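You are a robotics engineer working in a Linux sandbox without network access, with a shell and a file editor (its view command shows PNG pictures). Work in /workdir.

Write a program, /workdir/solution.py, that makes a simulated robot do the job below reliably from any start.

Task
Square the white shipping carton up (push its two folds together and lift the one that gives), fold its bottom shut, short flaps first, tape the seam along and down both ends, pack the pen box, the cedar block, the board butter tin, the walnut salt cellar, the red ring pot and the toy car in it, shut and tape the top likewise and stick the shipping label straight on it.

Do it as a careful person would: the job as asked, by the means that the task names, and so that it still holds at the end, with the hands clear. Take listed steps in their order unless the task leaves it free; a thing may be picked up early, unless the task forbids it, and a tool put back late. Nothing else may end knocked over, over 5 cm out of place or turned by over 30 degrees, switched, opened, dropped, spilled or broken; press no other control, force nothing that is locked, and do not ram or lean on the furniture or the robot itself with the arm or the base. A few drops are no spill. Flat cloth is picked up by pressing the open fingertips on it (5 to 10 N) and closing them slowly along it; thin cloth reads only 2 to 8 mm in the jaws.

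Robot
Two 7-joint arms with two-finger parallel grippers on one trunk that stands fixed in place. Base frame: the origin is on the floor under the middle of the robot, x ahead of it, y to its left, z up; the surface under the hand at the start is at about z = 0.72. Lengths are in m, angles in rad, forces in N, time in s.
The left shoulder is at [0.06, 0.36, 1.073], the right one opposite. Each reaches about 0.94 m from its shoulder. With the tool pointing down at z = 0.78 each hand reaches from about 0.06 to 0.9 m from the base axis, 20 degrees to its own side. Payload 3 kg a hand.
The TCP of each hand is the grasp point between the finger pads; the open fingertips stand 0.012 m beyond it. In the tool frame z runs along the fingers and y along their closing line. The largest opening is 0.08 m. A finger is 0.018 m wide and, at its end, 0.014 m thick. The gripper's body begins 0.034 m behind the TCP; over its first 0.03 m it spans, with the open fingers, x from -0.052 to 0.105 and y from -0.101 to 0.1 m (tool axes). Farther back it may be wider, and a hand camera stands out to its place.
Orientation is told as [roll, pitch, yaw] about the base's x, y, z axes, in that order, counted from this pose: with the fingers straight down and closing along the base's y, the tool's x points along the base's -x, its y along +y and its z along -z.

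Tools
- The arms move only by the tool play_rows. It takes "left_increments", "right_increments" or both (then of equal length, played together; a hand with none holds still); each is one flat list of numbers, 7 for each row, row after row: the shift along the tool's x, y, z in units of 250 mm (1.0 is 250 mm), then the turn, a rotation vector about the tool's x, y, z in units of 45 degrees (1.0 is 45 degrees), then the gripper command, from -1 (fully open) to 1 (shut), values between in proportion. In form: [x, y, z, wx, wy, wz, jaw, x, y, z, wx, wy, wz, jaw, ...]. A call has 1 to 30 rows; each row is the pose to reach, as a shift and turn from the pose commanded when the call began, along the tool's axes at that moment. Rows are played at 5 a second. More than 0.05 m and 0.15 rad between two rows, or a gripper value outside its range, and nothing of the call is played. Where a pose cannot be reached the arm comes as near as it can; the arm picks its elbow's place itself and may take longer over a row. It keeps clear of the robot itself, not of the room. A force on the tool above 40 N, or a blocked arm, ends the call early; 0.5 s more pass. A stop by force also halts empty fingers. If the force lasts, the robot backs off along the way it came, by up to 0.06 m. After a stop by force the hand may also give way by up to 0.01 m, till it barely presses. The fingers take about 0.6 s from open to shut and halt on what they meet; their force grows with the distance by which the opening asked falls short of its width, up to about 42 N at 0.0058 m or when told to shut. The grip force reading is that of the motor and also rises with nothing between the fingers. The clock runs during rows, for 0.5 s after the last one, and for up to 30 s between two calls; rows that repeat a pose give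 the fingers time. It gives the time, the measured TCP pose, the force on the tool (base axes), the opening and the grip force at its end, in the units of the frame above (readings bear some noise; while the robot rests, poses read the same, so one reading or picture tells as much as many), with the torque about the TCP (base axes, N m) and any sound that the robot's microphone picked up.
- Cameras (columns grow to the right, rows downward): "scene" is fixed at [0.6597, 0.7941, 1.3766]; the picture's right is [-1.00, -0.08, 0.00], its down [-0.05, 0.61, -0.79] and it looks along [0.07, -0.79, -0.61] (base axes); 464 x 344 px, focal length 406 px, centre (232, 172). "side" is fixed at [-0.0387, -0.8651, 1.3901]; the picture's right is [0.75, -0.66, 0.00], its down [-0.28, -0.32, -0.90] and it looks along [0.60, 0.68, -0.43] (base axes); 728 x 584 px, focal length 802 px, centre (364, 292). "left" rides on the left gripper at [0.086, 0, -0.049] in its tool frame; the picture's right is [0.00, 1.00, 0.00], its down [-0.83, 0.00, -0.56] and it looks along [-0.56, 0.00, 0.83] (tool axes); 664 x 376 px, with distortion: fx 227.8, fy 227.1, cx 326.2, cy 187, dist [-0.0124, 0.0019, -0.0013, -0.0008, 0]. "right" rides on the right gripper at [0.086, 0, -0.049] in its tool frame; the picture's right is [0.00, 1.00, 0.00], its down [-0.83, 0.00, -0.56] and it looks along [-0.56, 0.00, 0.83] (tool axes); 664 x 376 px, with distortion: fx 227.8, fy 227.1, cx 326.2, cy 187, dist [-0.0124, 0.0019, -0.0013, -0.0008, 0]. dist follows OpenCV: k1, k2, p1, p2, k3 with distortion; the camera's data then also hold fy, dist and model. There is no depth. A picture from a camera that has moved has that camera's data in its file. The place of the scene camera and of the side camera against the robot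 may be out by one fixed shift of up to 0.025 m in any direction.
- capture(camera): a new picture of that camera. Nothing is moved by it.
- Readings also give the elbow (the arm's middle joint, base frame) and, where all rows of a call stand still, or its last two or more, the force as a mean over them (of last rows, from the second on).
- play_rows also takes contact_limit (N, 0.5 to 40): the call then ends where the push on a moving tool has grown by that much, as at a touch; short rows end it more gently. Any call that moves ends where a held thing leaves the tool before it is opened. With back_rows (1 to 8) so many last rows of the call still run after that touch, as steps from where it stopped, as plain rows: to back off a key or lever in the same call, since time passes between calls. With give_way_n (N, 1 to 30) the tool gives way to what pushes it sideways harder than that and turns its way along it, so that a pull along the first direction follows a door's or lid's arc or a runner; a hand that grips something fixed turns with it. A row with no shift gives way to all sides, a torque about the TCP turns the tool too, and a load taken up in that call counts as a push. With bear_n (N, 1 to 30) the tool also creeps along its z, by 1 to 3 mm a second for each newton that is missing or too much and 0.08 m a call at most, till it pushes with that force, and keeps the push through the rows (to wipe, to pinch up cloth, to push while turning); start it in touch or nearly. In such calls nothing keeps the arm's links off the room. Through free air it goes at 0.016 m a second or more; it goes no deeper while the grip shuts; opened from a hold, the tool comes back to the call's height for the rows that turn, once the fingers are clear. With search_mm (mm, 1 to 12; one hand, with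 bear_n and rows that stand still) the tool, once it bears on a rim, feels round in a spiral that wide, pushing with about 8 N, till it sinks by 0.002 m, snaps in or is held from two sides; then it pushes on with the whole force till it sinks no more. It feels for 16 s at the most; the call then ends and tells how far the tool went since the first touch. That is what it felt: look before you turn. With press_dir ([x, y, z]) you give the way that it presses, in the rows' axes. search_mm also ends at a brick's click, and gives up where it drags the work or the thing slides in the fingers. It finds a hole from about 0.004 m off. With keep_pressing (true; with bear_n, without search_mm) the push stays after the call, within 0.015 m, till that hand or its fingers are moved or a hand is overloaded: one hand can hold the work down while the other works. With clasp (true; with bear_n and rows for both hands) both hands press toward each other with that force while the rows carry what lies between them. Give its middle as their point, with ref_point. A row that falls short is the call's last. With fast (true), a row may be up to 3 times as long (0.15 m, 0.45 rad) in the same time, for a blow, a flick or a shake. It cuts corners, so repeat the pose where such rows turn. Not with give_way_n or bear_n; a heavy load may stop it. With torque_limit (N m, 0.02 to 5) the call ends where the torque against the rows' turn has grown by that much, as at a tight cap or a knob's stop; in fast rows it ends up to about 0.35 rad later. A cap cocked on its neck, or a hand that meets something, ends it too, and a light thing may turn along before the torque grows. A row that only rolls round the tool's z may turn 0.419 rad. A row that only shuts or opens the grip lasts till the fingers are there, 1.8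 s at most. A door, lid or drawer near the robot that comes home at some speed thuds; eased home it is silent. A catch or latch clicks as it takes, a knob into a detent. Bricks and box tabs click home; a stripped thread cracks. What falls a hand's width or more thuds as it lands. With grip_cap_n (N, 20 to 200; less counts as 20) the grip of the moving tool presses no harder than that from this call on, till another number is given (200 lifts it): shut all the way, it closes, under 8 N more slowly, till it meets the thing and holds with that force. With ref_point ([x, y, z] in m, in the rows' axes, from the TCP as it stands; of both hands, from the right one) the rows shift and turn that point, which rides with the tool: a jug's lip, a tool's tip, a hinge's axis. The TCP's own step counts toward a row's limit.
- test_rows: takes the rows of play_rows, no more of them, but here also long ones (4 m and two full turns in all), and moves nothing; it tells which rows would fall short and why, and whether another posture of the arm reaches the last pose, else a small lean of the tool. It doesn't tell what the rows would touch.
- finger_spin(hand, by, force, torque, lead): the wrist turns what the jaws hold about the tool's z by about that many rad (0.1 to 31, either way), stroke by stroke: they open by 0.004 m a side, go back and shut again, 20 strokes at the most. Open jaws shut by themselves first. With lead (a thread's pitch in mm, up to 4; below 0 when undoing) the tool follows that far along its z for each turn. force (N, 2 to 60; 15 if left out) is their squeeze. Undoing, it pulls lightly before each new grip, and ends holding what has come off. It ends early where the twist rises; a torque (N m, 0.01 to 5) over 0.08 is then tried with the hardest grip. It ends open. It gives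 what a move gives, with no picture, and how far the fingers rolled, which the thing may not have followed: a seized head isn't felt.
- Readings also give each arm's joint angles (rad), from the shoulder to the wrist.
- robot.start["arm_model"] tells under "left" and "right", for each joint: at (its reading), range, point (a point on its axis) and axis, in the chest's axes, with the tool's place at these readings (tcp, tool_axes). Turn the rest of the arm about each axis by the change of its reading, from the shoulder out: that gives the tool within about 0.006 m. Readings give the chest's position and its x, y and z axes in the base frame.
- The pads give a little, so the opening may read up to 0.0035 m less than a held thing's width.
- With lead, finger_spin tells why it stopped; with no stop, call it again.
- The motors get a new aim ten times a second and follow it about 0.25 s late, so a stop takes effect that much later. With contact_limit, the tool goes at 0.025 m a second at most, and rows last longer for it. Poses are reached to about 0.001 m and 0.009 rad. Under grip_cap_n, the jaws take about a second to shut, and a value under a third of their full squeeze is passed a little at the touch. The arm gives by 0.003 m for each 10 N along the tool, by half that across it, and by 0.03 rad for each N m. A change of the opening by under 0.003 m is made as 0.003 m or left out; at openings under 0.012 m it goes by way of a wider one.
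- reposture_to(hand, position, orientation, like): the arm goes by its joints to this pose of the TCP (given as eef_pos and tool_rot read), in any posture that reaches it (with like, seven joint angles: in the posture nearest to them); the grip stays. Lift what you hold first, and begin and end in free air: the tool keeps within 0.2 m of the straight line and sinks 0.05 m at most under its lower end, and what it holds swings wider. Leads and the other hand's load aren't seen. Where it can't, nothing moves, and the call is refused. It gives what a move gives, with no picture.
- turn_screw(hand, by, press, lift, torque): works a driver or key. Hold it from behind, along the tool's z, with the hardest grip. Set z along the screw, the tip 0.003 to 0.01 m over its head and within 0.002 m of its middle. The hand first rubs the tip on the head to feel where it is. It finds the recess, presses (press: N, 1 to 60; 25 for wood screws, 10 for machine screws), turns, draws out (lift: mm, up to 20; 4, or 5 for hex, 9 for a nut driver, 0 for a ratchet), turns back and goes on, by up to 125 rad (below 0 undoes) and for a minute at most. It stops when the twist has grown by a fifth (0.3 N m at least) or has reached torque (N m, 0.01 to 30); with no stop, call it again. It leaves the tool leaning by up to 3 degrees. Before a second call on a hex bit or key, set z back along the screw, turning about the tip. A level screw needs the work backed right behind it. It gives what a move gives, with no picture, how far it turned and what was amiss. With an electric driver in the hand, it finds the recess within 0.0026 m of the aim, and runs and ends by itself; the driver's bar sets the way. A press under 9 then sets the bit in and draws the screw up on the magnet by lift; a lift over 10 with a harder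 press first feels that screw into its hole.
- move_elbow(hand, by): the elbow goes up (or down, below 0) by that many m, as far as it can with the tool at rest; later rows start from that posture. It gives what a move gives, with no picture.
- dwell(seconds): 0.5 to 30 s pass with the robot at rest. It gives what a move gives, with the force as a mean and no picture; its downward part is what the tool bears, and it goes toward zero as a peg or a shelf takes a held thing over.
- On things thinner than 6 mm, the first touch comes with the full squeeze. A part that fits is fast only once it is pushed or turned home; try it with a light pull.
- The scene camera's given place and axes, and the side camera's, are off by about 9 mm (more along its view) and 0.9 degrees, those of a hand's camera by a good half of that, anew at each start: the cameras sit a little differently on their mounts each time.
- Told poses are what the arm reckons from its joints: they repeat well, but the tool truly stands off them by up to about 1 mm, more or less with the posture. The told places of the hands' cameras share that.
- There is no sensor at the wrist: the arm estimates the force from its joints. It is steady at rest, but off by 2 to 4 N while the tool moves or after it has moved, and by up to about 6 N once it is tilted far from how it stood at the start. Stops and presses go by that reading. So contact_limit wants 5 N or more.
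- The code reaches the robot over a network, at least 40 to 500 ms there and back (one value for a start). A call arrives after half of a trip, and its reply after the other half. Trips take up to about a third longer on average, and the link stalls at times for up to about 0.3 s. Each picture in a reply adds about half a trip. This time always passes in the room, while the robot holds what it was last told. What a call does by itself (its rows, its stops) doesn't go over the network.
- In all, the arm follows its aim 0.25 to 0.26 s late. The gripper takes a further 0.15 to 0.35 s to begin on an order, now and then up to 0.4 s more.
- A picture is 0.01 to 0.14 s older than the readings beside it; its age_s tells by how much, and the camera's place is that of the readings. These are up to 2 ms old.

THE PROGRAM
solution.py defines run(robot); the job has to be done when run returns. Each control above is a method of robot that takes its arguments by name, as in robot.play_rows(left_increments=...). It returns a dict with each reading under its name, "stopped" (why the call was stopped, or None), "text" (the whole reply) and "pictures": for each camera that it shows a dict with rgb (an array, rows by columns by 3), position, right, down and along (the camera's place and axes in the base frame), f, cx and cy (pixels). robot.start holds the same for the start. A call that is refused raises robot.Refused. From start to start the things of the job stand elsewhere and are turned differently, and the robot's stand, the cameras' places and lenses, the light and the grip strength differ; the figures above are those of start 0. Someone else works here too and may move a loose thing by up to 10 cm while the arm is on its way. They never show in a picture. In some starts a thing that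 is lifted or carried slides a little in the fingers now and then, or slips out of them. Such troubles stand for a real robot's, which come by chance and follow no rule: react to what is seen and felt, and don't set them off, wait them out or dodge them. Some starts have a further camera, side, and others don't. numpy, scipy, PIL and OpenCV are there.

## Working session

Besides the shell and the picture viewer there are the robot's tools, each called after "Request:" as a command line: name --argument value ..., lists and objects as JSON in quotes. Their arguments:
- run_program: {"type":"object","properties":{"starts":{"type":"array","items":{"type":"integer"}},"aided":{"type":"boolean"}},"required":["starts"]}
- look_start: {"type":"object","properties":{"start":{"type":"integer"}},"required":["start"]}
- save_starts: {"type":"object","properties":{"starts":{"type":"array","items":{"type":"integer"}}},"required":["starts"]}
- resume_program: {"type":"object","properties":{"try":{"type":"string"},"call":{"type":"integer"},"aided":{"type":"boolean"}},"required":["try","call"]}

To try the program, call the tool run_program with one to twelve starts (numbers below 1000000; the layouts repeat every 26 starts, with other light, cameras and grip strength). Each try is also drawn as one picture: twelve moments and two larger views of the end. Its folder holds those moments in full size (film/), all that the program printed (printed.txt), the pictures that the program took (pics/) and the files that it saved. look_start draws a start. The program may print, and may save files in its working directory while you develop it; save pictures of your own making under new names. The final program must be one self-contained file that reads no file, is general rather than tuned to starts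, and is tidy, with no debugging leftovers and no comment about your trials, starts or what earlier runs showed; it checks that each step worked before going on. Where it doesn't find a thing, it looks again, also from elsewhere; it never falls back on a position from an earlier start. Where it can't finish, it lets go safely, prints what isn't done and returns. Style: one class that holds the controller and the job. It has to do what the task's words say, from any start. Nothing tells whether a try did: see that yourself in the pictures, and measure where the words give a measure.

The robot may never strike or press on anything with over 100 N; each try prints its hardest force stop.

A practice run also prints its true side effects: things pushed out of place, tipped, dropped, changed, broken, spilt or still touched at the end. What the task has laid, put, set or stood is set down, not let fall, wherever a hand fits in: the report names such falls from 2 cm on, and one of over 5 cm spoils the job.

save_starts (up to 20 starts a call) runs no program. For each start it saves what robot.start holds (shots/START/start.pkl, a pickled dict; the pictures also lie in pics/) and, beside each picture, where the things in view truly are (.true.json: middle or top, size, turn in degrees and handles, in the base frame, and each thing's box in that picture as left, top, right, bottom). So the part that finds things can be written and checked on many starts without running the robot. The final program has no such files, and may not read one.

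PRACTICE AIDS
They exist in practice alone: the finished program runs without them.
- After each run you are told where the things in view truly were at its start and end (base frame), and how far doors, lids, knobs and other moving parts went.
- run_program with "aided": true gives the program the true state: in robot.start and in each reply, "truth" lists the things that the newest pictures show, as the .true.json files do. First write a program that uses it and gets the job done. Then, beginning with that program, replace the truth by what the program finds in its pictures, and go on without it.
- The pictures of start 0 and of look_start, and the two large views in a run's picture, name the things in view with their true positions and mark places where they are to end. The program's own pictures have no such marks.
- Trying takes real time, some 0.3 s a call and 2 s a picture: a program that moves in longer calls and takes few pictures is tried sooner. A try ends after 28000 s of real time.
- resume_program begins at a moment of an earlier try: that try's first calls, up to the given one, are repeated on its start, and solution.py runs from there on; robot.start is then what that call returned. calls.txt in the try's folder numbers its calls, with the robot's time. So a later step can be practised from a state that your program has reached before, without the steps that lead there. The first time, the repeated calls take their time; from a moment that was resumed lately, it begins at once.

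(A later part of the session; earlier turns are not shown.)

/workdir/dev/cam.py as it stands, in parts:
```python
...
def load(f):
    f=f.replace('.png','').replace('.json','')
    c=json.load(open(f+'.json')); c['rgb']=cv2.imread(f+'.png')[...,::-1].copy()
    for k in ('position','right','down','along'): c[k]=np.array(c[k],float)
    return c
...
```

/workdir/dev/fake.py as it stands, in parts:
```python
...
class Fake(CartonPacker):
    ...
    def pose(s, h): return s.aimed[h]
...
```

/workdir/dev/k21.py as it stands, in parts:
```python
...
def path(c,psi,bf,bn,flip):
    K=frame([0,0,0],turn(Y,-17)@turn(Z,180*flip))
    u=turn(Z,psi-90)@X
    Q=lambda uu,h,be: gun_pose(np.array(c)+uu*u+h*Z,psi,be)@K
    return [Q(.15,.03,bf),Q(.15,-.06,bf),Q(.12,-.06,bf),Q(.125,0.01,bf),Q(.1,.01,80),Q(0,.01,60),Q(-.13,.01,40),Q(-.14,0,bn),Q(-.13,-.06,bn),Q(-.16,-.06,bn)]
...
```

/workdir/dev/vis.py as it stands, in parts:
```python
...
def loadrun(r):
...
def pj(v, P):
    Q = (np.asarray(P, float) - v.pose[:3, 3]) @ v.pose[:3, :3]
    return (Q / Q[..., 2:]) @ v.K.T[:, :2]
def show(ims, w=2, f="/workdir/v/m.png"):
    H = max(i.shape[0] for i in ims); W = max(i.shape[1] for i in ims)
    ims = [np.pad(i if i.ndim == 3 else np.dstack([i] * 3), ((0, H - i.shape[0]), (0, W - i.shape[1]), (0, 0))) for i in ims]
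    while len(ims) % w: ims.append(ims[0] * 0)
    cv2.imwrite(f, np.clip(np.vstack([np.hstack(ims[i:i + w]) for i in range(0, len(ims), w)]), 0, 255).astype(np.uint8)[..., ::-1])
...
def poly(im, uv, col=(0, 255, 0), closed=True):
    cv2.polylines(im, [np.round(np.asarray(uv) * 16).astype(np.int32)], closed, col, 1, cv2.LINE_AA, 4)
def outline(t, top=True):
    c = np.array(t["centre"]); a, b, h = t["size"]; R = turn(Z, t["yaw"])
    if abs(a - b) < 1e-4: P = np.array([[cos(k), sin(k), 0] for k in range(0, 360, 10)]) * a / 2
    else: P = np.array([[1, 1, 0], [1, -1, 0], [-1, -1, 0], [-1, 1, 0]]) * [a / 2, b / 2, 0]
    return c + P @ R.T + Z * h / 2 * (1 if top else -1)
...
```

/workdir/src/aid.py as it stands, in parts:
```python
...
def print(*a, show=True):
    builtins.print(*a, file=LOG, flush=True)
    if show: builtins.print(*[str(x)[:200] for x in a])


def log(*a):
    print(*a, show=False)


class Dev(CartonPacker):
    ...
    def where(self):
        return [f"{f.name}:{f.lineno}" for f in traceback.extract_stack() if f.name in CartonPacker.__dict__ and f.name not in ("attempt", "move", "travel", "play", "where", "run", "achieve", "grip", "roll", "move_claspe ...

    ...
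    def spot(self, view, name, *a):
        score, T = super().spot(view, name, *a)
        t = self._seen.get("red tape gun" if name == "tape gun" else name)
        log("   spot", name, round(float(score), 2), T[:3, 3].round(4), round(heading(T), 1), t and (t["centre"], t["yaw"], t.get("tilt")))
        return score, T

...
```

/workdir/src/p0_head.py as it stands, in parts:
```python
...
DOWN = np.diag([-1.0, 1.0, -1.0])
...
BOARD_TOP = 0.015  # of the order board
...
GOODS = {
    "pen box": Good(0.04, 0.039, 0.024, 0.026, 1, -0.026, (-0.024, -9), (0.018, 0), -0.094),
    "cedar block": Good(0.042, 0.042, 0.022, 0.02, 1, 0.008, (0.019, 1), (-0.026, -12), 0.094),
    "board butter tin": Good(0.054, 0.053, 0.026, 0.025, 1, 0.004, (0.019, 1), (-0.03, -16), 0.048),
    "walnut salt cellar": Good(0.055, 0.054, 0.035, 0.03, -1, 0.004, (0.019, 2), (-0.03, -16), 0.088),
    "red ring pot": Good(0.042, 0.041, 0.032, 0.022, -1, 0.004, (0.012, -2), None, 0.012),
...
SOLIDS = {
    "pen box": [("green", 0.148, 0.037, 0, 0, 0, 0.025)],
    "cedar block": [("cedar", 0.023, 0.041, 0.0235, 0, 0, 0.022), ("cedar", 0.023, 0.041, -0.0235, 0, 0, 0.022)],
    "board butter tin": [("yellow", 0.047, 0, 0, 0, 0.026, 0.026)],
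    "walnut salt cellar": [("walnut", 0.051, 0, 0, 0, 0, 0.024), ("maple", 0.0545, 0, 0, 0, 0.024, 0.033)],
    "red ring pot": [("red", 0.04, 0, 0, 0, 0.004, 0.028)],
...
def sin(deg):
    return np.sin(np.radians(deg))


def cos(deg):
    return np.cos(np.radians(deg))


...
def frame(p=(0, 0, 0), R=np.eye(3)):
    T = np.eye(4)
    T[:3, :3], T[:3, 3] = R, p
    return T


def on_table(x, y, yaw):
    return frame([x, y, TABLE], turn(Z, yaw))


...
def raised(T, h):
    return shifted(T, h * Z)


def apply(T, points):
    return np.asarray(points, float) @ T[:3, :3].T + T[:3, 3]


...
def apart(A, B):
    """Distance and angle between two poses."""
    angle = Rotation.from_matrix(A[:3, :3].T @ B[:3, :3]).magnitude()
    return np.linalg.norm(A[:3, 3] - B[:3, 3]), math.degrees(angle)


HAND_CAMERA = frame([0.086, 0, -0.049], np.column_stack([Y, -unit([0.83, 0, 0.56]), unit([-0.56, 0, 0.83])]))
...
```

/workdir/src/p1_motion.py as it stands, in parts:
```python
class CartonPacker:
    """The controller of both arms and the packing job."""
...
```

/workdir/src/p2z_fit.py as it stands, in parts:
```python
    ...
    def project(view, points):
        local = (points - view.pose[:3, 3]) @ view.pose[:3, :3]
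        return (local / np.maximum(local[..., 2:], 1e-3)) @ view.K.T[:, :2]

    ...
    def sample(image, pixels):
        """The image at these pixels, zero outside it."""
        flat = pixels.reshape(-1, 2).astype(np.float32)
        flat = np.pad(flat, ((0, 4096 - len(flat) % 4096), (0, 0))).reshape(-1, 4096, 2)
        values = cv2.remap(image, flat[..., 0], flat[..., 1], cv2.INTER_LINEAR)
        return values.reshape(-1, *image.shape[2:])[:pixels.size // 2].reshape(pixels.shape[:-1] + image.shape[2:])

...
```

```bash
cd /workdir && cat > dev/lay2.py <<'E'
import json,glob,sys
for s in range(10):
    T={}
    for f in glob.glob(f"shots/{s}/pics/*.true.json")+glob.glob(f"shots/{s}/*.true.json"):
        d=json.load(open(f)); d=d if isinstance(d,list) else d.get("things",d)
        for t in d: T[t["name"]]=t
    print(s, " | ".join(f"{n.split()[-1]} {t['centre'][0]:.3f},{t['centre'][1]:.3f} y{t.get('yaw')}" for n,t in sorted(T.items()) if not n.startswith("white") and 'centre' in t))
    if s==9:
        for n,t in T.items():
            if not n.startswith("white"): print("   ",n,t.get("centre"),t.get("size"))
E
python3 dev/lay2.py; cat dev/vis.py; cat dev/fake.py | head -80
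```

```text
0 tin 0.805,0.273 y-90.0 | block 0.720,0.181 y-93.0 | board 0.765,0.225 y-90.0 | box 0.887,0.225 y-89.0 | pot 0.720,0.275 y-90.0 | label 0.928,-0.304 y-91.0 | car 0.645,0.225 y-86.0 | cellar 0.805,0.179 y-90.0
1 tin 0.843,0.273 y-90.0 | block 0.758,0.182 y-93.0 | board 0.803,0.226 y-90.0 | box 0.925,0.225 y-89.0 | pot 0.758,0.276 y-90.0 | label 0.926,-0.286 y-102.0 | car 0.683,0.227 y-86.0 | cellar 0.843,0.179 y-90.0
2 tin 0.805,0.273 y-90.0 | block 0.720,0.181 y-93.0 | box 0.887,0.225 y-89.0 | pot 0.720,0.275 y-90.0 | label 0.941,-0.307 y-88.0 | car 0.645,0.225 y-86.0 | cellar 0.805,0.179 y-90.0
3 tin 0.833,0.265 y-98.0 | block 0.736,0.185 y-101.0 | box 0.908,0.206 y-97.0 | pot 0.749,0.278 y-98.0 | label 0.952,-0.303 y-85.0 | car 0.668,0.239 y-94.0 | cellar 0.820,0.172 y-98.0
4 tin 0.805,0.273 y-90.0 | block 0.720,0.181 y-93.0 | box 0.887,0.225 y-89.0 | pot 0.720,0.275 y-90.0 | label 0.951,-0.301 y-86.0 | car 0.645,0.225 y-86.0 | cellar 0.805,0.179 y-90.0
5 tin 0.850,0.271 y-94.0 | block 0.759,0.184 y-97.0 | board 0.807,0.225 y-94.0 | box 0.929,0.218 y-93.0 | pot 0.765,0.278 y-94.0 | label 0.933,-0.254 y-111.0 | car 0.687,0.233 y-90.0 | cellar 0.844,0.177 y-94.0
6 tin 0.783,0.266 y-95.0 | block 0.690,0.183 y-98.0 | board 0.739,0.222 y-95.0 | box 0.860,0.211 y-94.0 | pot 0.699,0.276 y-95.0 | label 0.927,-0.315 y-89.0 | car 0.619,0.234 y-91.0 | cellar 0.774,0.173 y-95.0
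7 tin 0.805,0.273 y-90.0 | block 0.720,0.181 y-93.0 | box 0.887,0.225 y-89.0 | pot 0.720,0.275 y-90.0 | label 0.949,-0.260 y-87.0 | car 0.645,0.225 y-86.0 | cellar 0.805,0.179 y-90.0
8 tin 0.849,0.270 y-98.0 | block 0.752,0.191 y-101.0 | box 0.924,0.210 y-97.0 | pot 0.766,0.284 y-98.0 | label 0.940,-0.288 y-87.0 | car 0.684,0.246 y-94.0 | cellar 0.836,0.177 y-98.0
9 tin 0.805,0.273 y-90.0 | block 0.720,0.181 y-93.0 | board 0.765,0.225 y-90.0 | box 0.887,0.225 y-89.0 | pot 0.720,0.275 y-90.0 | label 0.924,-0.320 y-90.0 | car 0.645,0.225 y-86.0 | cellar 0.805,0.179 y-90.0
    pen box [0.887, 0.225, 0.747] [0.15, 0.04, 0.024]
    cedar block [0.72, 0.181, 0.746] [0.07, 0.042, 0.022]
    board butter tin [0.805, 0.273, 0.748] [0.054, 0.054, 0.026]
    walnut salt cellar [0.805, 0.179, 0.753] [0.055, 0.055, 0.037]
    red ring pot [0.72, 0.275, 0.752] [0.042, 0.042, 0.035]
    toy car [0.645, 0.225, 0.752] [0.084, 0.041, 0.034]
    shipping label [0.924, -0.32, 0.795] [0.076, 0.114, 0.0]
    order board [0.765, 0.225, 0.727] [0.19, 0.31, 0.015]
import sys, glob, pickle, numpy as np, cv2, math, time
src = "".join(open(f).read() for f in sorted(glob.glob("/workdir/src/p[0-8]*.py")))
M = {}; exec(compile(src, "job", "exec"), M); globals().update({k: v for k, v in M.items() if not k.startswith("__")})
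np.set_printoptions(suppress=True, precision=4, linewidth=170)
def rundir(r): return glob.glob(f"/workdir/runs/{r}*")[0] if isinstance(r, str) else glob.glob(f"/workdir/runs/{r:03d}_*")[0]
def loadrun(r):
    d = rundir(r); out = [pickle.load(open(f, "rb")) for f in sorted(glob.glob(d + "/**/view_*.pkl", recursive=True))]
    st = max(glob.glob(d + "/**/state_*.pkl", recursive=True), key=lambda f: pickle.load(open(f, "rb"))["calls"])
    job = CartonPacker.__new__(CartonPacker); job.__dict__.update(pickle.load(open(st, "rb")))
    for o in out:
        o["view"].pose = o["view"].told @ job.correction[o["view"].hand]
        r_, g_, b_ = np.log(o["view"].rgb.astype(np.float32) + 12).transpose(2, 0, 1); o["view"].tones = np.dstack([(r_ + g_ + b_) / 3, r_ - g_, g_ - b_])
        o["view"].slopes = {}; o["view"].clear = job.clear_part(o["view"].K, o["view"].rgb.shape[:2])
        o["T"] = {t["name"].replace("white shipping carton", "C"): t for t in o["truth"] or []}
    return job, out
def pj(v, P):
    Q = (np.asarray(P, float) - v.pose[:3, 3]) @ v.pose[:3, :3]
    return (Q / Q[..., 2:]) @ v.K.T[:, :2]
def show(ims, w=2, f="/workdir/v/m.png"):
    H = max(i.shape[0] for i in ims); W = max(i.shape[1] for i in ims)
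    ims = [np.pad(i if i.ndim == 3 else np.dstack([i] * 3), ((0, H - i.shape[0]), (0, W - i.shape[1]), (0, 0))) for i in ims]
    while len(ims) % w: ims.append(ims[0] * 0)
    cv2.imwrite(f, np.clip(np.vstack([np.hstack(ims[i:i + w]) for i in range(0, len(ims), w)]), 0, 255).astype(np.uint8)[..., ::-1])
def ortho(v, z, x0, x1, y0, y1, res):
    xs, ys = np.meshgrid(np.arange(x1, x0, -res), np.arange(y1, y0, -res), indexing="ij")
    uv = pj(v, np.dstack([xs, ys, xs * 0 + z])).astype(np.float32)
    return cv2.remap(v.rgb, uv[..., 0], uv[..., 1], cv2.INTER_CUBIC), (lambda P: np.stack([(y1 - np.asarray(P)[..., 1]) / res, (x1 - np.asarray(P)[..., 0]) / res], -1))
def poly(im, uv, col=(0, 255, 0), closed=True):
    cv2.polylines(im, [np.round(np.asarray(uv) * 16).astype(np.int32)], closed, col, 1, cv2.LINE_AA, 4)
def outline(t, top=True):
    c = np.array(t["centre"]); a, b, h = t["size"]; R = turn(Z, t["yaw"])
    if abs(a - b) < 1e-4: P = np.array([[cos(k), sin(k), 0] for k in range(0, 360, 10)]) * a / 2
    else: P = np.array([[1, 1, 0], [1, -1, 0], [-1, -1, 0], [-1, 1, 0]]) * [a / 2, b / 2, 0]
    return c + P @ R.T + Z * h / 2 * (1 if top else -1)
def draw(job, v, outline, p, scale=1, snap=True):
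    im = cv2.resize((v.rgb * (0.6 + 0.4 * v.clear[..., None]) * 1.3).clip(0, 255).astype(np.uint8), None, fx=scale, fy=scale, interpolation=cv2.INTER_CUBIC)
    e = job.snap(v, outline, p, 2); uv = job.project(v, outline(p, v.pose[:3, 3])[0][e[0]]); m = job.misses(v, outline, p, e)
    for q, w, d in zip(uv, e[3], m):
        cv2.circle(im, tuple(np.round(((q + .5) * scale - .5) * 16).astype(int).tolist()), 16, (0, 255, 0) if w > .4 and abs(d) < w else (255, 0, 0), -1, cv2.LINE_AA, 4)
    return im
"""kinematic dry run of the whole job"""
import sys, glob, numpy as np, math
sys.path.insert(0, '/workdir/dev')
import kin
src = "".join(open(f).read() for f in sorted(glob.glob("/workdir/src/p[0-8]*.py")))
M = {}; exec(compile(src, "job", "exec"), M); globals().update({k: v for k, v in M.items() if not k.startswith("__")})
class Fake(CartonPacker):
    def __init__(s):
        s.q = {h: kin.ARM[h].at.copy() for h in HANDS}; s.aimed = {h: kin.ARM[h].fk(s.q[h]) for h in HANDS}
        super().__init__(SimpleNamespace(start={})); s.verbose = True; s.bad = 0
    def pose(s, h): return s.aimed[h]
    def force(s, h): return np.zeros(3)
    def gap(s, h): return max(s.opening[h], getattr(s, "waist", .022) if h == "left" else .022)
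    def give(s, h, p=None):
        w = " ".join(s.where())
        if "push_folds" in w: return SIDE[h] * .005 * Y
        if "straddle" in w: return .005 * Z
        if "close_clasp" in w: return -.005 * s.aimed[h][:3, 2]
        if "tape_far" in w: return .005 * X
        if "tape_seam" in w: return .0036 * Z if (np.linalg.inv(s.on_deck([0,0,0])) @ s.aimed[h] @ s.roller)[2,3] < .011 else 0 * Z
        return -.002 * X
    def where(s):
        import traceback
        return [f"{f.name}:{f.lineno}" for f in traceback.extract_stack() if f.filename == "job" and f.name not in ("attempt", "move", "travel", "run", "achieve", "roll")]
    def play(s, rows, **o):
        s.sounds += "rip"
        for h, path in rows.items():
            A = kin.ARM[h]; worst = 0; mm = 9
            for T, g in path:
                s.q[h], (d, a) = A.ik(T, s.q[h], it=30); w = d + .1 * a
                m = min((s.q[h] - A.lo).min(), (A.hi - s.q[h]).min())
                if w > worst: worst, wq, wp = w, s.q[h].round(2), T[:3, 3].round(3)
                if m < mm: mm, mq = m, s.q[h].round(2)
                s.aimed[h], s.opening[h] = T, g
            if worst > .002:
                s.bad += 1; print("SHORT", h, round(worst, 3), wp, wq, s.where())
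            elif s.verbose and (mm < .1 or mq[3] < .6): print("tight", h, mq, s.where())
    def reposture(s, h, T, p):
        s.q[h], (d, a) = kin.ARM[h].ik(T, POSTURES[p][h]); s.aimed[h] = T
        if d + .1 * a > .002: print("REPOSTURE SHORT", h, d, a, s.where())
    def capture(s, h): return None
    places = {'pen box': (.929, .218, -93), 'cedar block': (.759, .184, -97), 'board butter tin': (.85, .271, -94), 'walnut salt cellar': (.844, .177, -94), 'red ring pot': (.765, .278, -94), 'toy car': (.687, .233, -90),
              'tape gun': (.737, -.467, 0), 'shipping label': (.924, -.32, -90)}
    def spot(s, v, name, *a):
        if name in GOODS: s.waist = GOODS[name].waist
        return 1, raised(on_table(*s.places[name]), .015 * (name in GOODS))
    def pick(s, n, g): s.waist = GOODS[n].waist; s.held = n; super().pick(n, g)
    def put_down(s, h, rest, *a):
        if a: s.places = {**s.places, s.held: (*rest[:2, 3], -90)}; print("aside", s.held, rest[:3, 3])
        return super().put_down(h, rest, *a)
    def draw_nearer(s, n, g): super().draw_nearer(n, g); s.places = {**s.places, n: (.84, *s.places[n][1:])}
    def fit_mounts(s, v): s.tube = on_table(.74, -.035, 0); s.shear = 2
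    def see_box(s, *a): pass
    see_tube = see_box
    def coverage(s, *a): return np.ones(3)
    def is_labelled(s): return s.tries > 1
    def achieve(s, what, *a): print("==", what); return super().achieve(what, *a)
if __name__ == "__main__":
    Fake().run()
```

```bash
cd /workdir && cat dev/kin.py; cat dev/cellar.py; ls runs/065_start1 | head -30; ls runs/065_start1 | wc -l; nproc
```

```text
import pickle, numpy as np, math
from scipy.spatial.transform import Rotation as Rot
from base import *
S=pickle.load(open('/workdir/shots/9/start.pkl','rb'))
AM=S['arm_model']; CH=np.array([0,0,1.073])
def rod(a,t):
    K=np.array([[0,-a[2],a[1]],[a[2],0,-a[0]],[-a[1],a[0],0]])
    return np.eye(3)+math.sin(t)*K+(1-math.cos(t))*K@K
class Arm:
    def __init__(s,h):
        m=AM[h]; s.h=h
        s.at=np.array(m['at']); s.lo,s.hi=np.array(m['range']).T
        s.pt=np.array(m['point'])+CH; s.ax=np.array([unit(a) for a in m['axis']])
        s.T0=frame(np.array(m['tcp'])+CH,Rot.from_matrix(np.array(m['tool_axes']).T).as_matrix())
    def fk(s,q,full=False):
        R=np.eye(3); p=np.zeros(3); P=[];A=[]
        for i in range(7):
            P.append(R@s.pt[i]+p); A.append(R@s.ax[i])
            Ri=rod(s.ax[i],q[i]-s.at[i]); p=p+R@(s.pt[i]-Ri@s.pt[i]); R=R@Ri
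        T=frame(p,R)@s.T0
        return (T,np.array(P),np.array(A)) if full else T
    def ik(s,T,q=None,it=150,margin=0.03):
        q=np.array(s.at if q is None else q,float)
        for k in range(it):
            F,P,A=s.fk(q,True)
            e=np.r_[T[:3,3]-F[:3,3],0.3*Rot.from_matrix(T[:3,:3]@F[:3,:3].T).as_rotvec()]
            if np.linalg.norm(e)<3e-4 and k>8: break
            J=np.vstack([np.cross(A,F[:3,3]-P).T,0.3*A.T])
            Ji=J.T@np.linalg.inv(J@J.T+1e-3*np.eye(6)*min(1,np.linalg.norm(e)*10+0.01))
            mid=(s.lo+s.hi)/2; u=(q-mid)/((s.hi-s.lo)/2)
            d=Ji@e+(np.eye(7)-Ji@J)@(-0.15*u**5)*(k<it*0.6)
            d*=min(1,0.25/np.abs(d).max())
            q=np.clip(q+d,s.lo+margin,s.hi-margin)
        F=s.fk(q); return q,apart(F,T)
    def best(s,T,n=12,seed=0):
        r=np.random.default_rng(seed); out=[]
        for k in range(n):
            q,(d,a)=s.ik(T,s.at if k==0 else np.clip(s.at+r.normal(0,0.9,7),s.lo,s.hi))
            if d<0.002 and a<0.02: out.append((min((q-s.lo).min(),(s.hi-q).min()),q))
        return sorted(out,key=lambda x:np.linalg.norm(x[1]-s.at))
    def track(s,Ts,q=None):
        q=np.array(s.at if q is None else q); A=s.fk(q); res=[]
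        for T in Ts:
            d,a=apart(A,T); n=max(1,math.ceil(max(d/0.05,a/0.2))); worst=0
            for i in range(n):
                q,(d,a)=s.ik(blend(A,T,(i+1)/n),q,it=40); worst=max(worst,d+0.1*a)
            res.append((q.copy(),worst)); A=T
        return res
L,R_=Arm('left'),Arm('right'); ARM={'left':L,'right':R_}
if __name__=='__main__':
    print(R_.fk([-0.147, 0.74, -0.12, 1.344, 0.035, 1.255, -0.262]).round(3))
    head=np.array([0.62+0.032,-0.25+0.176,0.95])
    for T in [cam_pose(head+[-0.015,0.02,0.13],head+[-0.01,0,0],-Y),cam_pose(head+[-0.015,0.08,0.10],head+[-0.01,0,0],Y),cam_pose(head+[-0.015,0.08,0.10],head+[-0.01,0,0],-Y)]:
        print(T.round(2), L.track([T]))
from vis import *
ims=[]
for r in ["065_start1","065_start8","065_start5","065_start3","065_start6","064_start0","064_start4","064_start7"]:
    job,out=loadrun(r)
    o=[o for o in out if 'find_good' in ' '.join(o['where'])][0]
    v=o['view']; t=o['T']['walnut salt cellar']; c=np.array(t['centre']); b=o['T']['order board']
    def tone(P): 
        x=job.sample(v.tones,job.project(v,np.array(P)))-job.white['left']; return np.percentile(x,[15,50,85],axis=0).round(2).T.tolist()
    lid=[c+[a,b_,.0175] for a in np.linspace(-.015,.015,9) for b_ in np.linspace(-.015,.015,9)]
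    bc=np.array(b['centre']); brd=[bc+turn(Z,b['yaw']+90)@[a,b_,.008] for a in (-.085,-.08,-.002,0,.002,.085) for b_ in np.linspace(-.08,.08,20)]
    print(r,'lid',tone(lid),'board',tone(brd))
    uv=pj(v,c).astype(int); ims.append(cv2.resize(v.rgb[uv[1]-50:uv[1]+50,uv[0]-50:uv[0]+50],None,fx=2.5,fy=2.5,interpolation=cv2.INTER_CUBIC))
show(ims,4)
calls.txt
film
film.png
log.txt
pics
printed.txt
solution.py
state_0.pkl
state_1.pkl
state_10.pkl
state_11.pkl
state_12.pkl
state_13.pkl
state_14.pkl
state_2.pkl
state_3.pkl
state_4.pkl
state_5.pkl
state_6.pkl
state_7.pkl
state_8.pkl
state_9.pkl
view_004_left.pkl
view_005_right.pkl
view_008_left.pkl
view_009_right.pkl
view_012_left.pkl
view_013_right.pkl
view_016_left.pkl
view_017_right.pkl
125
2
```

```bash
cd /workdir && for s in 5 6 3; do echo "--- $s"; awk '/^== 10 /,/^== 11 /' runs/065_start$s/log.txt | grep -E "set_down|push_aside|true|pack:" | cut -c1-170; grep "true" runs/065_start$s/log.txt | grep car | head -1 | cut -c1-400; done
```

```text
--- 5
[247 502s] pack:1185 | r [0.52,-0.4,1.06] e[-0.3,-0.1,0.3] F[2,0,-1] g0.0779 
[326 619s] set_down:1140 | l [0.821,0.199,0.952] e[0.0,0.0,0.0] F[0,1,0] g0.0244 thud
   true [ 0.67   -0.0785] -11 [0.9, 0.0, -0.1, -0.0] 
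[339 638s] pack:1185 | r [0.52,-0.4,1.06] e[-0.2,-0.4,-0.2] F[-1,1,0] g0.0779 
[382 694s] set_down:1140 | l [0.674,-0.053,0.933] e[0.4,-0.5,0.3] F[1,-1,-1] g0.0391 
[383 701s] set_down:1141 | l [0.65,-0.048,0.77] e[-0.5,-0.5,-0.0] F[-1,-1,0] g0.0391 
[384 703s] set_down:1142 | l [0.65,-0.048,0.755] e[-0.6,-0.3,-0.2] F[0,1,0] g0.0391 
[385 704s] set_down:1143 | l [0.65,-0.048,0.755] e[-0.6,-0.3,-0.0] F[0,1,0] g0.0391 
[386 705s] set_down:1147 | l [0.65,-0.048,0.755] e[-0.6,-0.3,-0.0] F[0,1,1] g0.0481 
[387 706s] set_down:1150 | l [0.66,-0.049,0.774] e[-0.2,0.4,0.2] F[0,-1,-1] g0.0561 
[388 708s] push_aside:1157 | l [0.692,-0.056,0.775] e[0.0,-0.6,0.3] F[0,1,0] g0.0359 
[389 709s] push_aside:1158 | l [0.692,-0.056,0.774] e[0.0,-0.6,0.0] F[0,1,0] g0.0065 
[390 710s] push_aside:1158 | l [0.692,-0.056,0.774] e[0.0,-0.6,0.0] F[0,1,0] g0.0000 
[391 712s] push_aside:1159 | l [0.692,-0.056,0.758] e[-0.1,-0.5,0.0] F[1,-1,1] g0.0000 
[392 714s] push_aside:1160 | l [0.661,-0.05,0.751] e[0.3,-0.3,-0.1] F[1,0,0] g0.0000 
[393 717s] push_aside:1161 | l [0.661,-0.05,0.751] e[0.3,-0.3,-0.2] F[1,0,0] g0.0800 
[394 718s] push_aside:1162 | l [0.674,-0.052,0.755] e[-0.1,-0.4,-0.6] F[0,0,0] g0.0651 
[395 721s] pack:1197 | l [0.674,-0.052,0.978] e[0.3,-0.0,0.3] F[1,1,0] g0.0101 
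   true [ 0.6615 -0.0755] -10 [0.4, -0.8, -0.1, 0.0] box [-0.073,-0.004,0.019] y-78.0 t0
   true [ 0.6615 -0.0765] -10 [0.2, -0.9, -0.1, 0.0] box [-0.074,-0.004,0.019] y-79.0 t0; block [0.093,0.046,0.018] y-89.0 t0; tin [0.048,0.03,0.02] y-106.0 t0; cellar [0.085,-0.032,0.026] y-110.0 t0; pot [0.01,-0.029,0.021] y-105.0 t0; car [-0.027,0.035,0.023] y-102.0 t7
--- 6
[215 489s] pack:1185 | r [0.52,-0.399,1.06] e[-0.0,0.6,0.5] F[1,0,1] g0.0802 
[276 585s] set_down:1140 | l [0.677,-0.054,0.932] e[0.1,0.0,0.0] F[-1,-1,-2] g0.0391 
[277 592s] set_down:1141 | l [0.653,-0.05,0.771] e[0.2,-0.5,0.6] F[-1,-1,-2] g0.0391 
[278 594s] set_down:1142 | l [0.653,-0.049,0.755] e[-0.1,0.1,0.1] F[0,-2,-1] g0.0391 
[279 595s] set_down:1143 | l [0.653,-0.049,0.755] e[-0.1,0.1,-0.2] F[0,-2,-1] g0.0391 
[280 597s] set_down:1147 | l [0.653,-0.049,0.755] e[-0.1,0.1,-0.1] F[0,-2,0] g0.0479 
[281 599s] set_down:1150 | l [0.663,-0.051,0.773] e[-0.3,0.0,-0.4] F[-1,-1,-1] g0.0559 
[282 600s] push_aside:1157 | l [0.695,-0.058,0.775] e[0.3,-0.3,0.3] F[-2,0,-1] g0.0262 
[283 601s] push_aside:1158 | l [0.694,-0.058,0.775] e[0.1,-0.3,0.3] F[-1,0,-1] g0.0004 
[284 603s] push_aside:1159 | l [0.694,-0.057,0.758] e[0.1,-0.1,-0.5] F[1,0,2] g0.0004 
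[285 606s] push_aside:1160 | l [0.663,-0.052,0.752] e[0.4,-0.5,0.7] F[-1,-1,0] g0.0004 
[286 609s] push_aside:1161 | l [0.663,-0.051,0.751] e[-0.0,-0.3,-0.3] F[0,0,-1] g0.0802 
[287 610s] push_aside:1162 | l [0.677,-0.054,0.756] e[0.5,0.2,0.0] F[-2,0,-1] g0.0578 
[288 613s] pack:1197 | l [0.677,-0.054,0.977] e[0.0,-0.2,-0.1] F[0,-1,0] g0.0091 
   true [ 0.6625 -0.0765] -10 [0.3, -1.0, 0.5, -0.0] box [-0.073,-0.005,0.019] y-77.0 t0
   true [ 0.662  -0.0785] -10 [-0.8, -1.1, 0.5, -0.0] box [-0.086,-0.004,0.019] y-88.0 t0; block [0.099,0.036,0.018] y-100.0 t0; tin [0.051,0.026,0.02] y-111.0 t0; cellar [0.089,-0.034,0.026] y-110.0 t0; pot [0.011,-0.031,0.021] y-107.0 t0; car [-0.027,0.033,0.023] y-101.0 t8
--- 3
[215 477s] pack:1185 | r [0.52,-0.4,1.06] e[-0.1,-0.1,-0.2] F[1,1,-1] g0.0800 
[294 606s] set_down:1140 | l [0.673,-0.053,0.933] e[-0.2,0.1,0.9] F[0,0,-1] g0.0393 
[295 614s] set_down:1141 | l [0.65,-0.049,0.77] e[-0.5,-0.2,-0.1] F[3,0,-1] g0.0393 
[296 616s] set_down:1142 | l [0.65,-0.049,0.755] e[-0.3,-0.3,-0.0] F[1,0,1] g0.0393 
[297 617s] set_down:1143 | l [0.65,-0.049,0.755] e[-0.4,-0.3,0.1] F[1,0,0] g0.0393 
[298 619s] set_down:1147 | l [0.65,-0.049,0.755] e[-0.4,-0.3,0.1] F[1,0,1] g0.0483 
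[299 620s] set_down:1150 | l [0.66,-0.051,0.774] e[0.1,-0.1,0.1] F[0,-1,-1] g0.0563 
[300 622s] push_aside:1157 | l [0.692,-0.057,0.775] e[0.5,0.2,0.3] F[1,1,0] g0.0143 
[301 623s] push_aside:1158 | l [0.691,-0.057,0.775] e[0.2,0.2,0.2] F[1,1,1] g0.0000 
[302 625s] push_aside:1159 | l [0.691,-0.056,0.758] e[-0.0,0.2,0.0] F[0,0,2] g0.0000 
[303 628s] push_aside:1160 | l [0.66,-0.05,0.752] e[-0.0,0.0,0.1] F[2,-2,0] g0.0000 
[304 630s] push_aside:1161 | l [0.66,-0.051,0.752] e[0.1,-0.2,0.4] F[1,-1,0] g0.0796 
[305 632s] push_aside:1162 | l [0.674,-0.054,0.756] e[0.1,-0.3,0.1] F[0,0,-1] g0.0447 
[306 635s] pack:1197 | l [0.673,-0.053,0.978] e[-0.5,-0.3,0.2] F[1,0,1] g0.0095 
   true [ 0.6605 -0.0775] -10 [0.2, -0.8, 0.7, 0.0] box [-0.072,-0.007,0.019] y-77.0 t0
   true [ 0.6565 -0.0795] -10 [-1.2, -0.8, 0.7, 0.0] box [-0.082,-0.007,0.019] y-86.0 t0; block [0.098,0.038,0.018] y-99.0 t0; tin [0.052,0.025,0.02] y-114.0 t0; cellar [0.084,-0.032,0.026] y-109.0 t0; pot [0.01,-0.031,0.021] y-109.0 t0; car [-0.027,0.029,0.023] y-101.0 t7
```

```bash
cd /workdir && cat > dev/falsepos.py <<'E'
import sys; sys.path.insert(0,'/workdir/dev')
from vis import *
runs=sys.argv[2:] or ["065_start1","065_start8","065_start5","065_start3","065_start6","064_start0","064_start4","064_start7"]
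names=[n for n in GOODS if sys.argv[1]=="all" or sys.argv[1] in n]
for r in runs:
    job,out=loadrun(r)
    look=[o for o in out if 'find_good' in ' '.join(o['where']) and apart(o['tool']['left'],frame([0.72,0.22,0.98],DOWN))[0]<.03]
    line=r[4:]
    for name in names:
        tr,fa=[],[]
        for o in look[:1]+look[len(look)//2:len(look)//2+1]+look[-1:]:
            v=o['view']; t=o['T'].get(name); clear=v.clear.copy()
            if t and t['centre'][1]>.1:
                s,T=job.spot(v,name,raised(on_table(*t['centre'][:2],-90),BOARD_TOP),0.012); tr.append(s)
            if t:
                hull=cv2.convexHull(pj(v,np.vstack([outline(t,True),outline(t,False)])).astype(np.int32))
                m=np.zeros(clear.shape,np.uint8); cv2.fillConvexPoly(m,hull,1); v.clear=clear*(1-cv2.dilate(m,np.ones((5,5))))
            s,T=job.spot(v,name,raised(on_table(.77,.22,-90),BOARD_TOP),0.24); fa.append(s); v.clear=clear
        line+=f" | {name.split()[-1]} {min(tr or [9]):.2f}/{max(fa):.2f}"
    print(line,flush=True)
E
time python3 dev/falsepos.py all; grep -h -i -B3 -A6 "refused" runs/065_start3/log.txt | cut -c1-260 | head -30
```

```text
start1 | box 0.89/0.04 | block 0.77/0.15 | tin 0.93/0.00 | cellar 0.36/0.49 | pot 0.96/0.00 | car 0.98/0.00
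start8 | box 0.88/0.05 | block 0.81/0.14 | tin 0.94/0.00 | cellar 0.89/0.58 | pot 0.98/0.00 | car 0.97/0.00
start5 | box 0.89/0.05 | block 0.78/0.12 | tin 0.96/0.01 | cellar 0.81/0.53 | pot 0.98/0.00 | car 0.99/0.00
start3 | box 0.89/0.03 | block 0.84/0.14 | tin 0.96/0.01 | cellar 0.83/0.66 | pot 0.99/0.00 | car 0.98/0.00
start6 | box 0.88/0.08 | block 0.79/0.16 | tin 0.96/0.01 | cellar 0.89/1.21 | pot 0.98/0.00 | car 0.99/0.00
start0 | box 0.87/0.01 | block 0.81/0.14 | tin 0.97/0.01 | cellar 0.89/0.92 | pot 0.99/0.00 | car 1.00/0.00
start4 | box 0.87/0.03 | block 0.82/0.13 | tin 0.97/0.00 | cellar 0.87/1.09 | pot 0.98/0.00 | car 1.00/0.00
start7 | box 0.86/0.03 | block 0.71/0.15 | tin 0.96/0.01 | cellar 0.87/1.35 | pot 0.97/0.00 | car 1.00/0.00
[611 1287s] lay_label:1237 | r [0.588,0.038,0.866] e[-0.2,0.3,0.3] F[1,1,-3] g0.0164 
[612 1289s] lay_label:1238 | r [0.523,0.033,0.986] e[0.2,0.3,-0.0] F[1,1,-1] g0.0164 
[613 1290s] reset:305 | r [0.523,0.033,1.05] e[0.1,0.2,0.3] F[2,2,-1] g0.0164 
While trying to stick the label on: reposture_to was refused: it found no way there; nothing moved
[615 1294s] let_go:326 | l [0.72,0.066,0.861] e[-0.2,0.3,-0.5] F[0,-2,-1] g0.0101 | r [0.502,0.031,1.071] e[0.6,0.0,0.1] F[1,1,-1] g0.0265 
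[616 1295s] reset:305 | l [0.72,0.066,1.05] e[-0.3,0.2,0.4] F[0,-1,0] g0.0101 
[618 1300s] reset:305 | r [0.502,0.032,1.071] e[0.5,0.2,0.1] F[0,1,0] g0.0265 
[620 1305s] rise:296 | l [0.52,0.28,1.06] e[0.2,0.2,0.2] F[1,0,1] g0.0101 | r [0.52,-0.4,1.06] e[0.0,0.1,0.0] F[2,0,0] g0.0265 
[621 1308s] find_carton:574 | l [0.571,0.159,1.042] e[0.0,-0.2,0.3] F[1,1,-1] g0.0798 | r [0.572,-0.157,1.042] e[0.3,0.5,0.6] F[1,-1,1] g0.0798 
[622 1309s] look:361 | l [0.571,0.16,1.041] e[-0.0,0.3,0.1] F[1,1,-1] g0.0798 | r [0.571,-0.158,1.042] e[0.1,-0.0,0.4] F[1,-1,0] g0.0798 
real	0m9.661s
user	0m8.875s
sys	0m0.799s
```

```bash
cd /workdir && cat > dev/cellar2.py <<'E'
import sys; sys.path.insert(0,'/workdir/dev')
from vis import *
ims=[]; name="walnut salt cellar"
for r in ["065_start1","065_start6","064_start0","064_start7"]:
    job,out=loadrun(r)
    look=[o for o in out if 'find_good' in ' '.join(o['where']) and apart(o['tool']['left'],frame([0.72,0.22,0.98],DOWN))[0]<.03]
    res=[]
    for o in look[:1]+look[len(look)//2:len(look)//2+1]+look[-1:]:
        v=o['view']; t=o['T'].get(name); clear=v.clear.copy()
        if t:
            hull=cv2.convexHull(pj(v,np.vstack([outline(t,True),outline(t,False)])).astype(np.int32))
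            m=np.zeros(clear.shape,np.uint8); cv2.fillConvexPoly(m,hull,1); v.clear=clear*(1-cv2.dilate(m,np.ones((5,5))))
        s,T=job.spot(v,name,raised(on_table(.77,.22,-90),BOARD_TOP),0.24); v.clear=clear
        res.append((s,T,v,t))
    s,T,v,t=max(res,key=lambda x:x[0]) if r!="065_start1" else res[1]; print(r,s,T[:3,3],t and t['centre'])
    im=v.rgb.copy(); poly(im,pj(v,apply(T,[[.027*cos(a),.027*sin(a),.033] for a in range(0,360,20)])))
    ims.append(im)
show(ims,2)
E
python3 dev/cellar2.py
```

```text
065_start1 0.44506383 [0.8278 0.2365 0.735 ] [0.843, 0.179, 0.753]
065_start6 1.21345 [0.6735 0.1998 0.735 ] [0.746, -0.127, 0.746]
064_start0 0.91509706 [0.6905 0.229  0.735 ] [0.805, 0.179, 0.753]
064_start7 1.3539523 [0.6898 0.243  0.735 ] [0.805, 0.179, 0.753]
```

View /workdir/v/m.png

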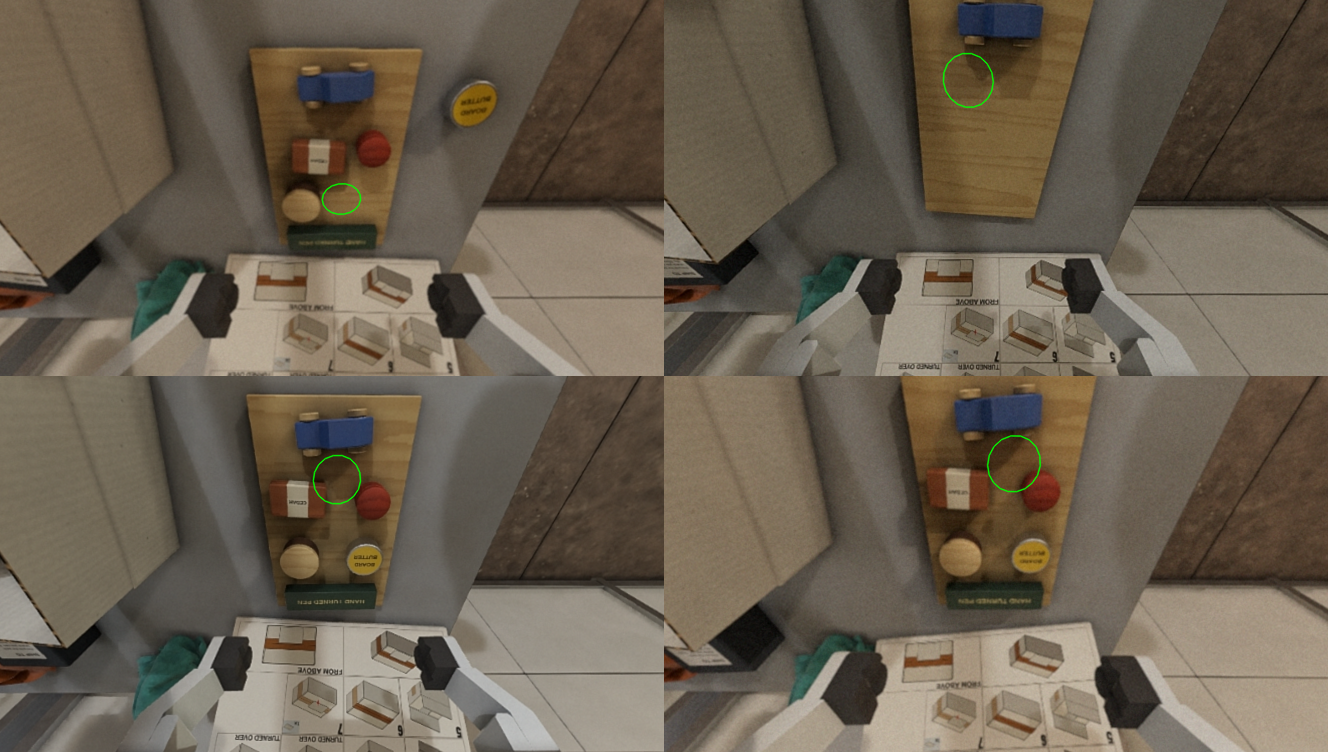

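```bash
cd /workdir && cat dev/shots.py | head -40; cat > dev/cellar3.py <<'E'
import sys; sys.path.insert(0,'/workdir/dev')
from vis import *
name="walnut salt cellar"
data=[]
for d in sorted(glob.glob("/workdir/runs/0[56]*_start*")):
    if not glob.glob(d+"/view_*"): continue
    try: job,out=loadrun(d.split("/")[-1])
    except Exception as e: continue
    if not getattr(job,"white",None): continue
    n=0
    for o in out:
        w=' '.join(o['where'])
        if o['view'].hand=='left' and ('find_good' in w or 'home_in' in w or 'sight' in w) and o['truth']:
            data.append((d.split("/")[-1],o['call'],o['view'],job.white['left'],o['T'].get(name),'home_in' in w,o['T'])); n+=1
    print(d.split("/")[-1],n,end="; ")
for x in data: x[2].tones=None; x[2].slopes={}
pickle.dump(data,open("/workdir/dev/goodviews.pkl","wb")); print(len(data))
E
python3 dev/cellar3.py
```

```text
import sys; sys.path.insert(0,'/workdir/dev')
from vis import *
import json
def loadshot(s,hand):
    st=pickle.load(open(f'/workdir/shots/{s}/start.pkl','rb'))
    job=CartonPacker.__new__(CartonPacker); job.correction={h:np.eye(4) for h in HANDS}
    v=job.make_view(hand,st['pictures'][hand]); T={}
    for f in glob.glob(f'/workdir/shots/{s}/pics/*.true.json'):
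        d=json.load(open(f)); 
        for t in (d if isinstance(d,list) else d['things']): T[t['name']]=t
    return job,v,TTraceback (most recent call last):
  File "/workdir/dev/cellar3.py", line 12, in <module>
    w=' '.join(o['where'])
               ~^^^^^^^^^
KeyError: 'where'
```

```bash
cd /workdir && sed -i "s/w=' '.join(o\['where'\])/w=' '.join(o.get('where',[]))/" dev/cellar3.py && python3 dev/cellar3.py
```

```text
050_start1 0; 051_start1 0; 052_start1 0; 053_start1 0; 054_start1 0; 055_start1 0; 056_start1 0; 057_start0 0; 057_start10 0; 057_start2 0; 057_start3 0; 057_start4 0; 057_start5 0; 057_start6 0; 057_start7 0; 057_start8 0; 057_start9 0; 064_start0 16; 064_start4 14; 064_start7 14; 065_start1 51; 065_start3 24; 065_start5 36; 065_start6 22; 065_start8 30; 207
```

```bash
cd /workdir && cat > dev/cellar4.py <<'E'
import sys; sys.path.insert(0,'/workdir/dev')
from vis import *
data=pickle.load(open("/workdir/dev/goodviews.pkl","rb"))
job=CartonPacker.__new__(CartonPacker); name="walnut salt cellar"; solids=SOLIDS[name]
def tones(v):
    r_, g_, b_ = np.log(v.rgb.astype(np.float32) + 12).transpose(2, 0, 1); return np.dstack([(r_ + g_ + b_) / 3, r_ - g_, g_ - b_])
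def lk(t,rng,soft):
    low,high=np.transpose(rng); return np.prod(np.clip(.5+np.minimum(t-low,high-t)/soft,0,1),-1).astype(np.float32)
def maps(v,white,T,reach,step):
    level=T[2,3]+.033; size=int(.05/step); steps=int(reach/step)
    grid=np.mgrid[-size-steps:size+steps+1,-size-steps:size+steps+1].transpose(1,2,0)*step
    px=job.project(v,np.dstack([T[:2,3]+grid,np.full(grid.shape[:2],level)]))
    t=(job.sample(v.tones,px)-white).astype(np.float32); clear=job.sample(v.clear,px)
    yy,xx=np.mgrid[-size:size+1,-size:size+1]*step; rr=np.hypot(xx,yy); ph=np.arctan2(yy,xx)
    disc=(rr<.024).astype(np.float32); disc/=disc.sum(); ring=((rr>.030)&(rr<.038)).astype(np.float32); ring/=ring.sum()
    C=lambda a,k: cv2.matchTemplate(a.astype(np.float32),k.astype(np.float32),cv2.TM_CCORR)
    hue=clear*lk(t,[(-.8,.5),(.03,.25),(.17,.39)],[.3,.07,.09])
    out={}
    L=cv2.GaussianBlur(t[...,0],(0,0),.0012/step)
    gx,gy=cv2.Sobel(L,-1,1,0)/8/step*.003,cv2.Sobel(L,-1,0,1)/8/step*.003
    g=np.hypot(gx,gy)+1e-6; s=np.tanh(g/.08)*cv2.erode(clear,np.ones((3,3)))
    k=np.exp(-.5*((rr-.0272)/.0015)**2); k/=k.sum()
    edge=-(C(s*gx/g,k*np.cos(ph))+C(s*gy/g,k*np.sin(ph)))
    out["edge*hue"]=edge*C(hue,disc)
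    rel=t[...,0]-cv2.GaussianBlur(t[...,0]*clear,(0,0),.02/step)/(cv2.GaussianBlur(clear,(0,0),.02/step)+1e-3)
    m=hue*np.clip(.5+(rel-.06)/.15,0,1)
    out["rel"]=C(m,disc)-.7*C(m,ring)
    return out,steps
res={}
for run,call,v,white,t,close,TT in data:
    v.tones=tones(v)
    inview=t and job.sample(v.clear,job.project(v,np.array([t['centre']])))[0]>.9
    if close:
        ax=v.pose[:3,2]; c=apply(v.told@np.linalg.inv(HAND_CAMERA),[0,0,.06]); T=raised(on_table(c[0],c[1],0),BOARD_TOP); reach=.08
    else: T=raised(on_table(.77,.22,0),BOARD_TOP); reach=.24
    step=.003; out,steps=maps(v,white,T,reach,step)
    P=np.mgrid[-steps:steps+1,-steps:steps+1].transpose(1,2,0)*step+T[:2,3]
    if t:
        top=np.array(t['centre'])+[0,0,.015]; eye=v.pose[:3,3]; top=eye+(top-eye)*(T[2,3]+.033-eye[2])/(top[2]-eye[2])
        d=np.linalg.norm(P-top[:2],axis=-1)
    else: d=np.ones(P.shape[:2])
    for k,s in out.items():
        R=res.setdefault((k,close),([],[]))
        if inview and d.min()<.004 and t.get('tilt',0)<10: R[0].append((round(float(s[d<.008].max()),2),run[4:],call))
        i=np.unravel_index(np.where(d>.02,s,-1).argmax(),s.shape); R[1].append((round(float(s[i]),2),run[4:],call,P[i].round(3).tolist()))
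for k,(a,b) in res.items(): print(k,len(a),"median",np.median([x[0] for x in a]),"\n  true",sorted(a)[:6],"\n  false",sorted(b)[::-1][:4])
E
python3 dev/cellar4.py
```

```text
('edge*hue', False) 91 median 0.91 
  true [(0.67, 'start1', 476), (0.67, 'start1', 511), (0.67, 'start1', 546), (0.86, 'start5', 469), (0.88, 'start5', 436), (0.88, 'start8', 380)] 
  false [(0.5, 'start8', 254, [0.848, 0.238]), (0.49, 'start3', 254, [0.836, 0.235]), (0.48, 'start6', 254, [0.794, 0.232]), (0.47, 'start5', 286, [0.851, 0.235])]
('rel', False) 91 median 0.96 
  true [(0.68, 'start1', 476), (0.68, 'start1', 511), (0.68, 'start1', 546), (0.91, 'start6', 297), (0.92, 'start1', 220), (0.92, 'start6', 329)] 
  false [(0.75, 'start6', 236, [0.629, 0.169]), (0.75, 'start6', 233, [0.629, 0.169]), (0.75, 'start6', 218, [0.629, 0.169]), (0.74, 'start6', 297, [0.629, 0.169])]
('edge*hue', True) 17 median 0.7 
  true [(0.35, 'start8', 383), (0.36, 'start5', 472), (0.39, 'start8', 410), (0.45, 'start8', 350), (0.5, 'start3', 382), (0.67, 'start5', 289)] 
  false [(0.55, 'start1', 256, [0.862, 0.242]), (0.51, 'start1', 294, [0.848, 0.243]), (0.5, 'start1', 323, [0.802, 0.205]), (0.49, 'start1', 312, [0.859, 0.198])]
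('rel', True) 17 median 0.92 
  true [(0.82, 'start6', 364), (0.86, 'start6', 268), (0.87, 'start3', 257), (0.88, 'start5', 289), (0.89, 'start8', 257), (0.9, 'start1', 256)] 
  false [(0.82, 'start1', 256, [0.862, 0.248]), (0.77, 'start8', 257, [0.865, 0.245]), (0.76, 'start3', 257, [0.852, 0.244]), (0.75, 'start5', 289, [0.868, 0.244])]
```

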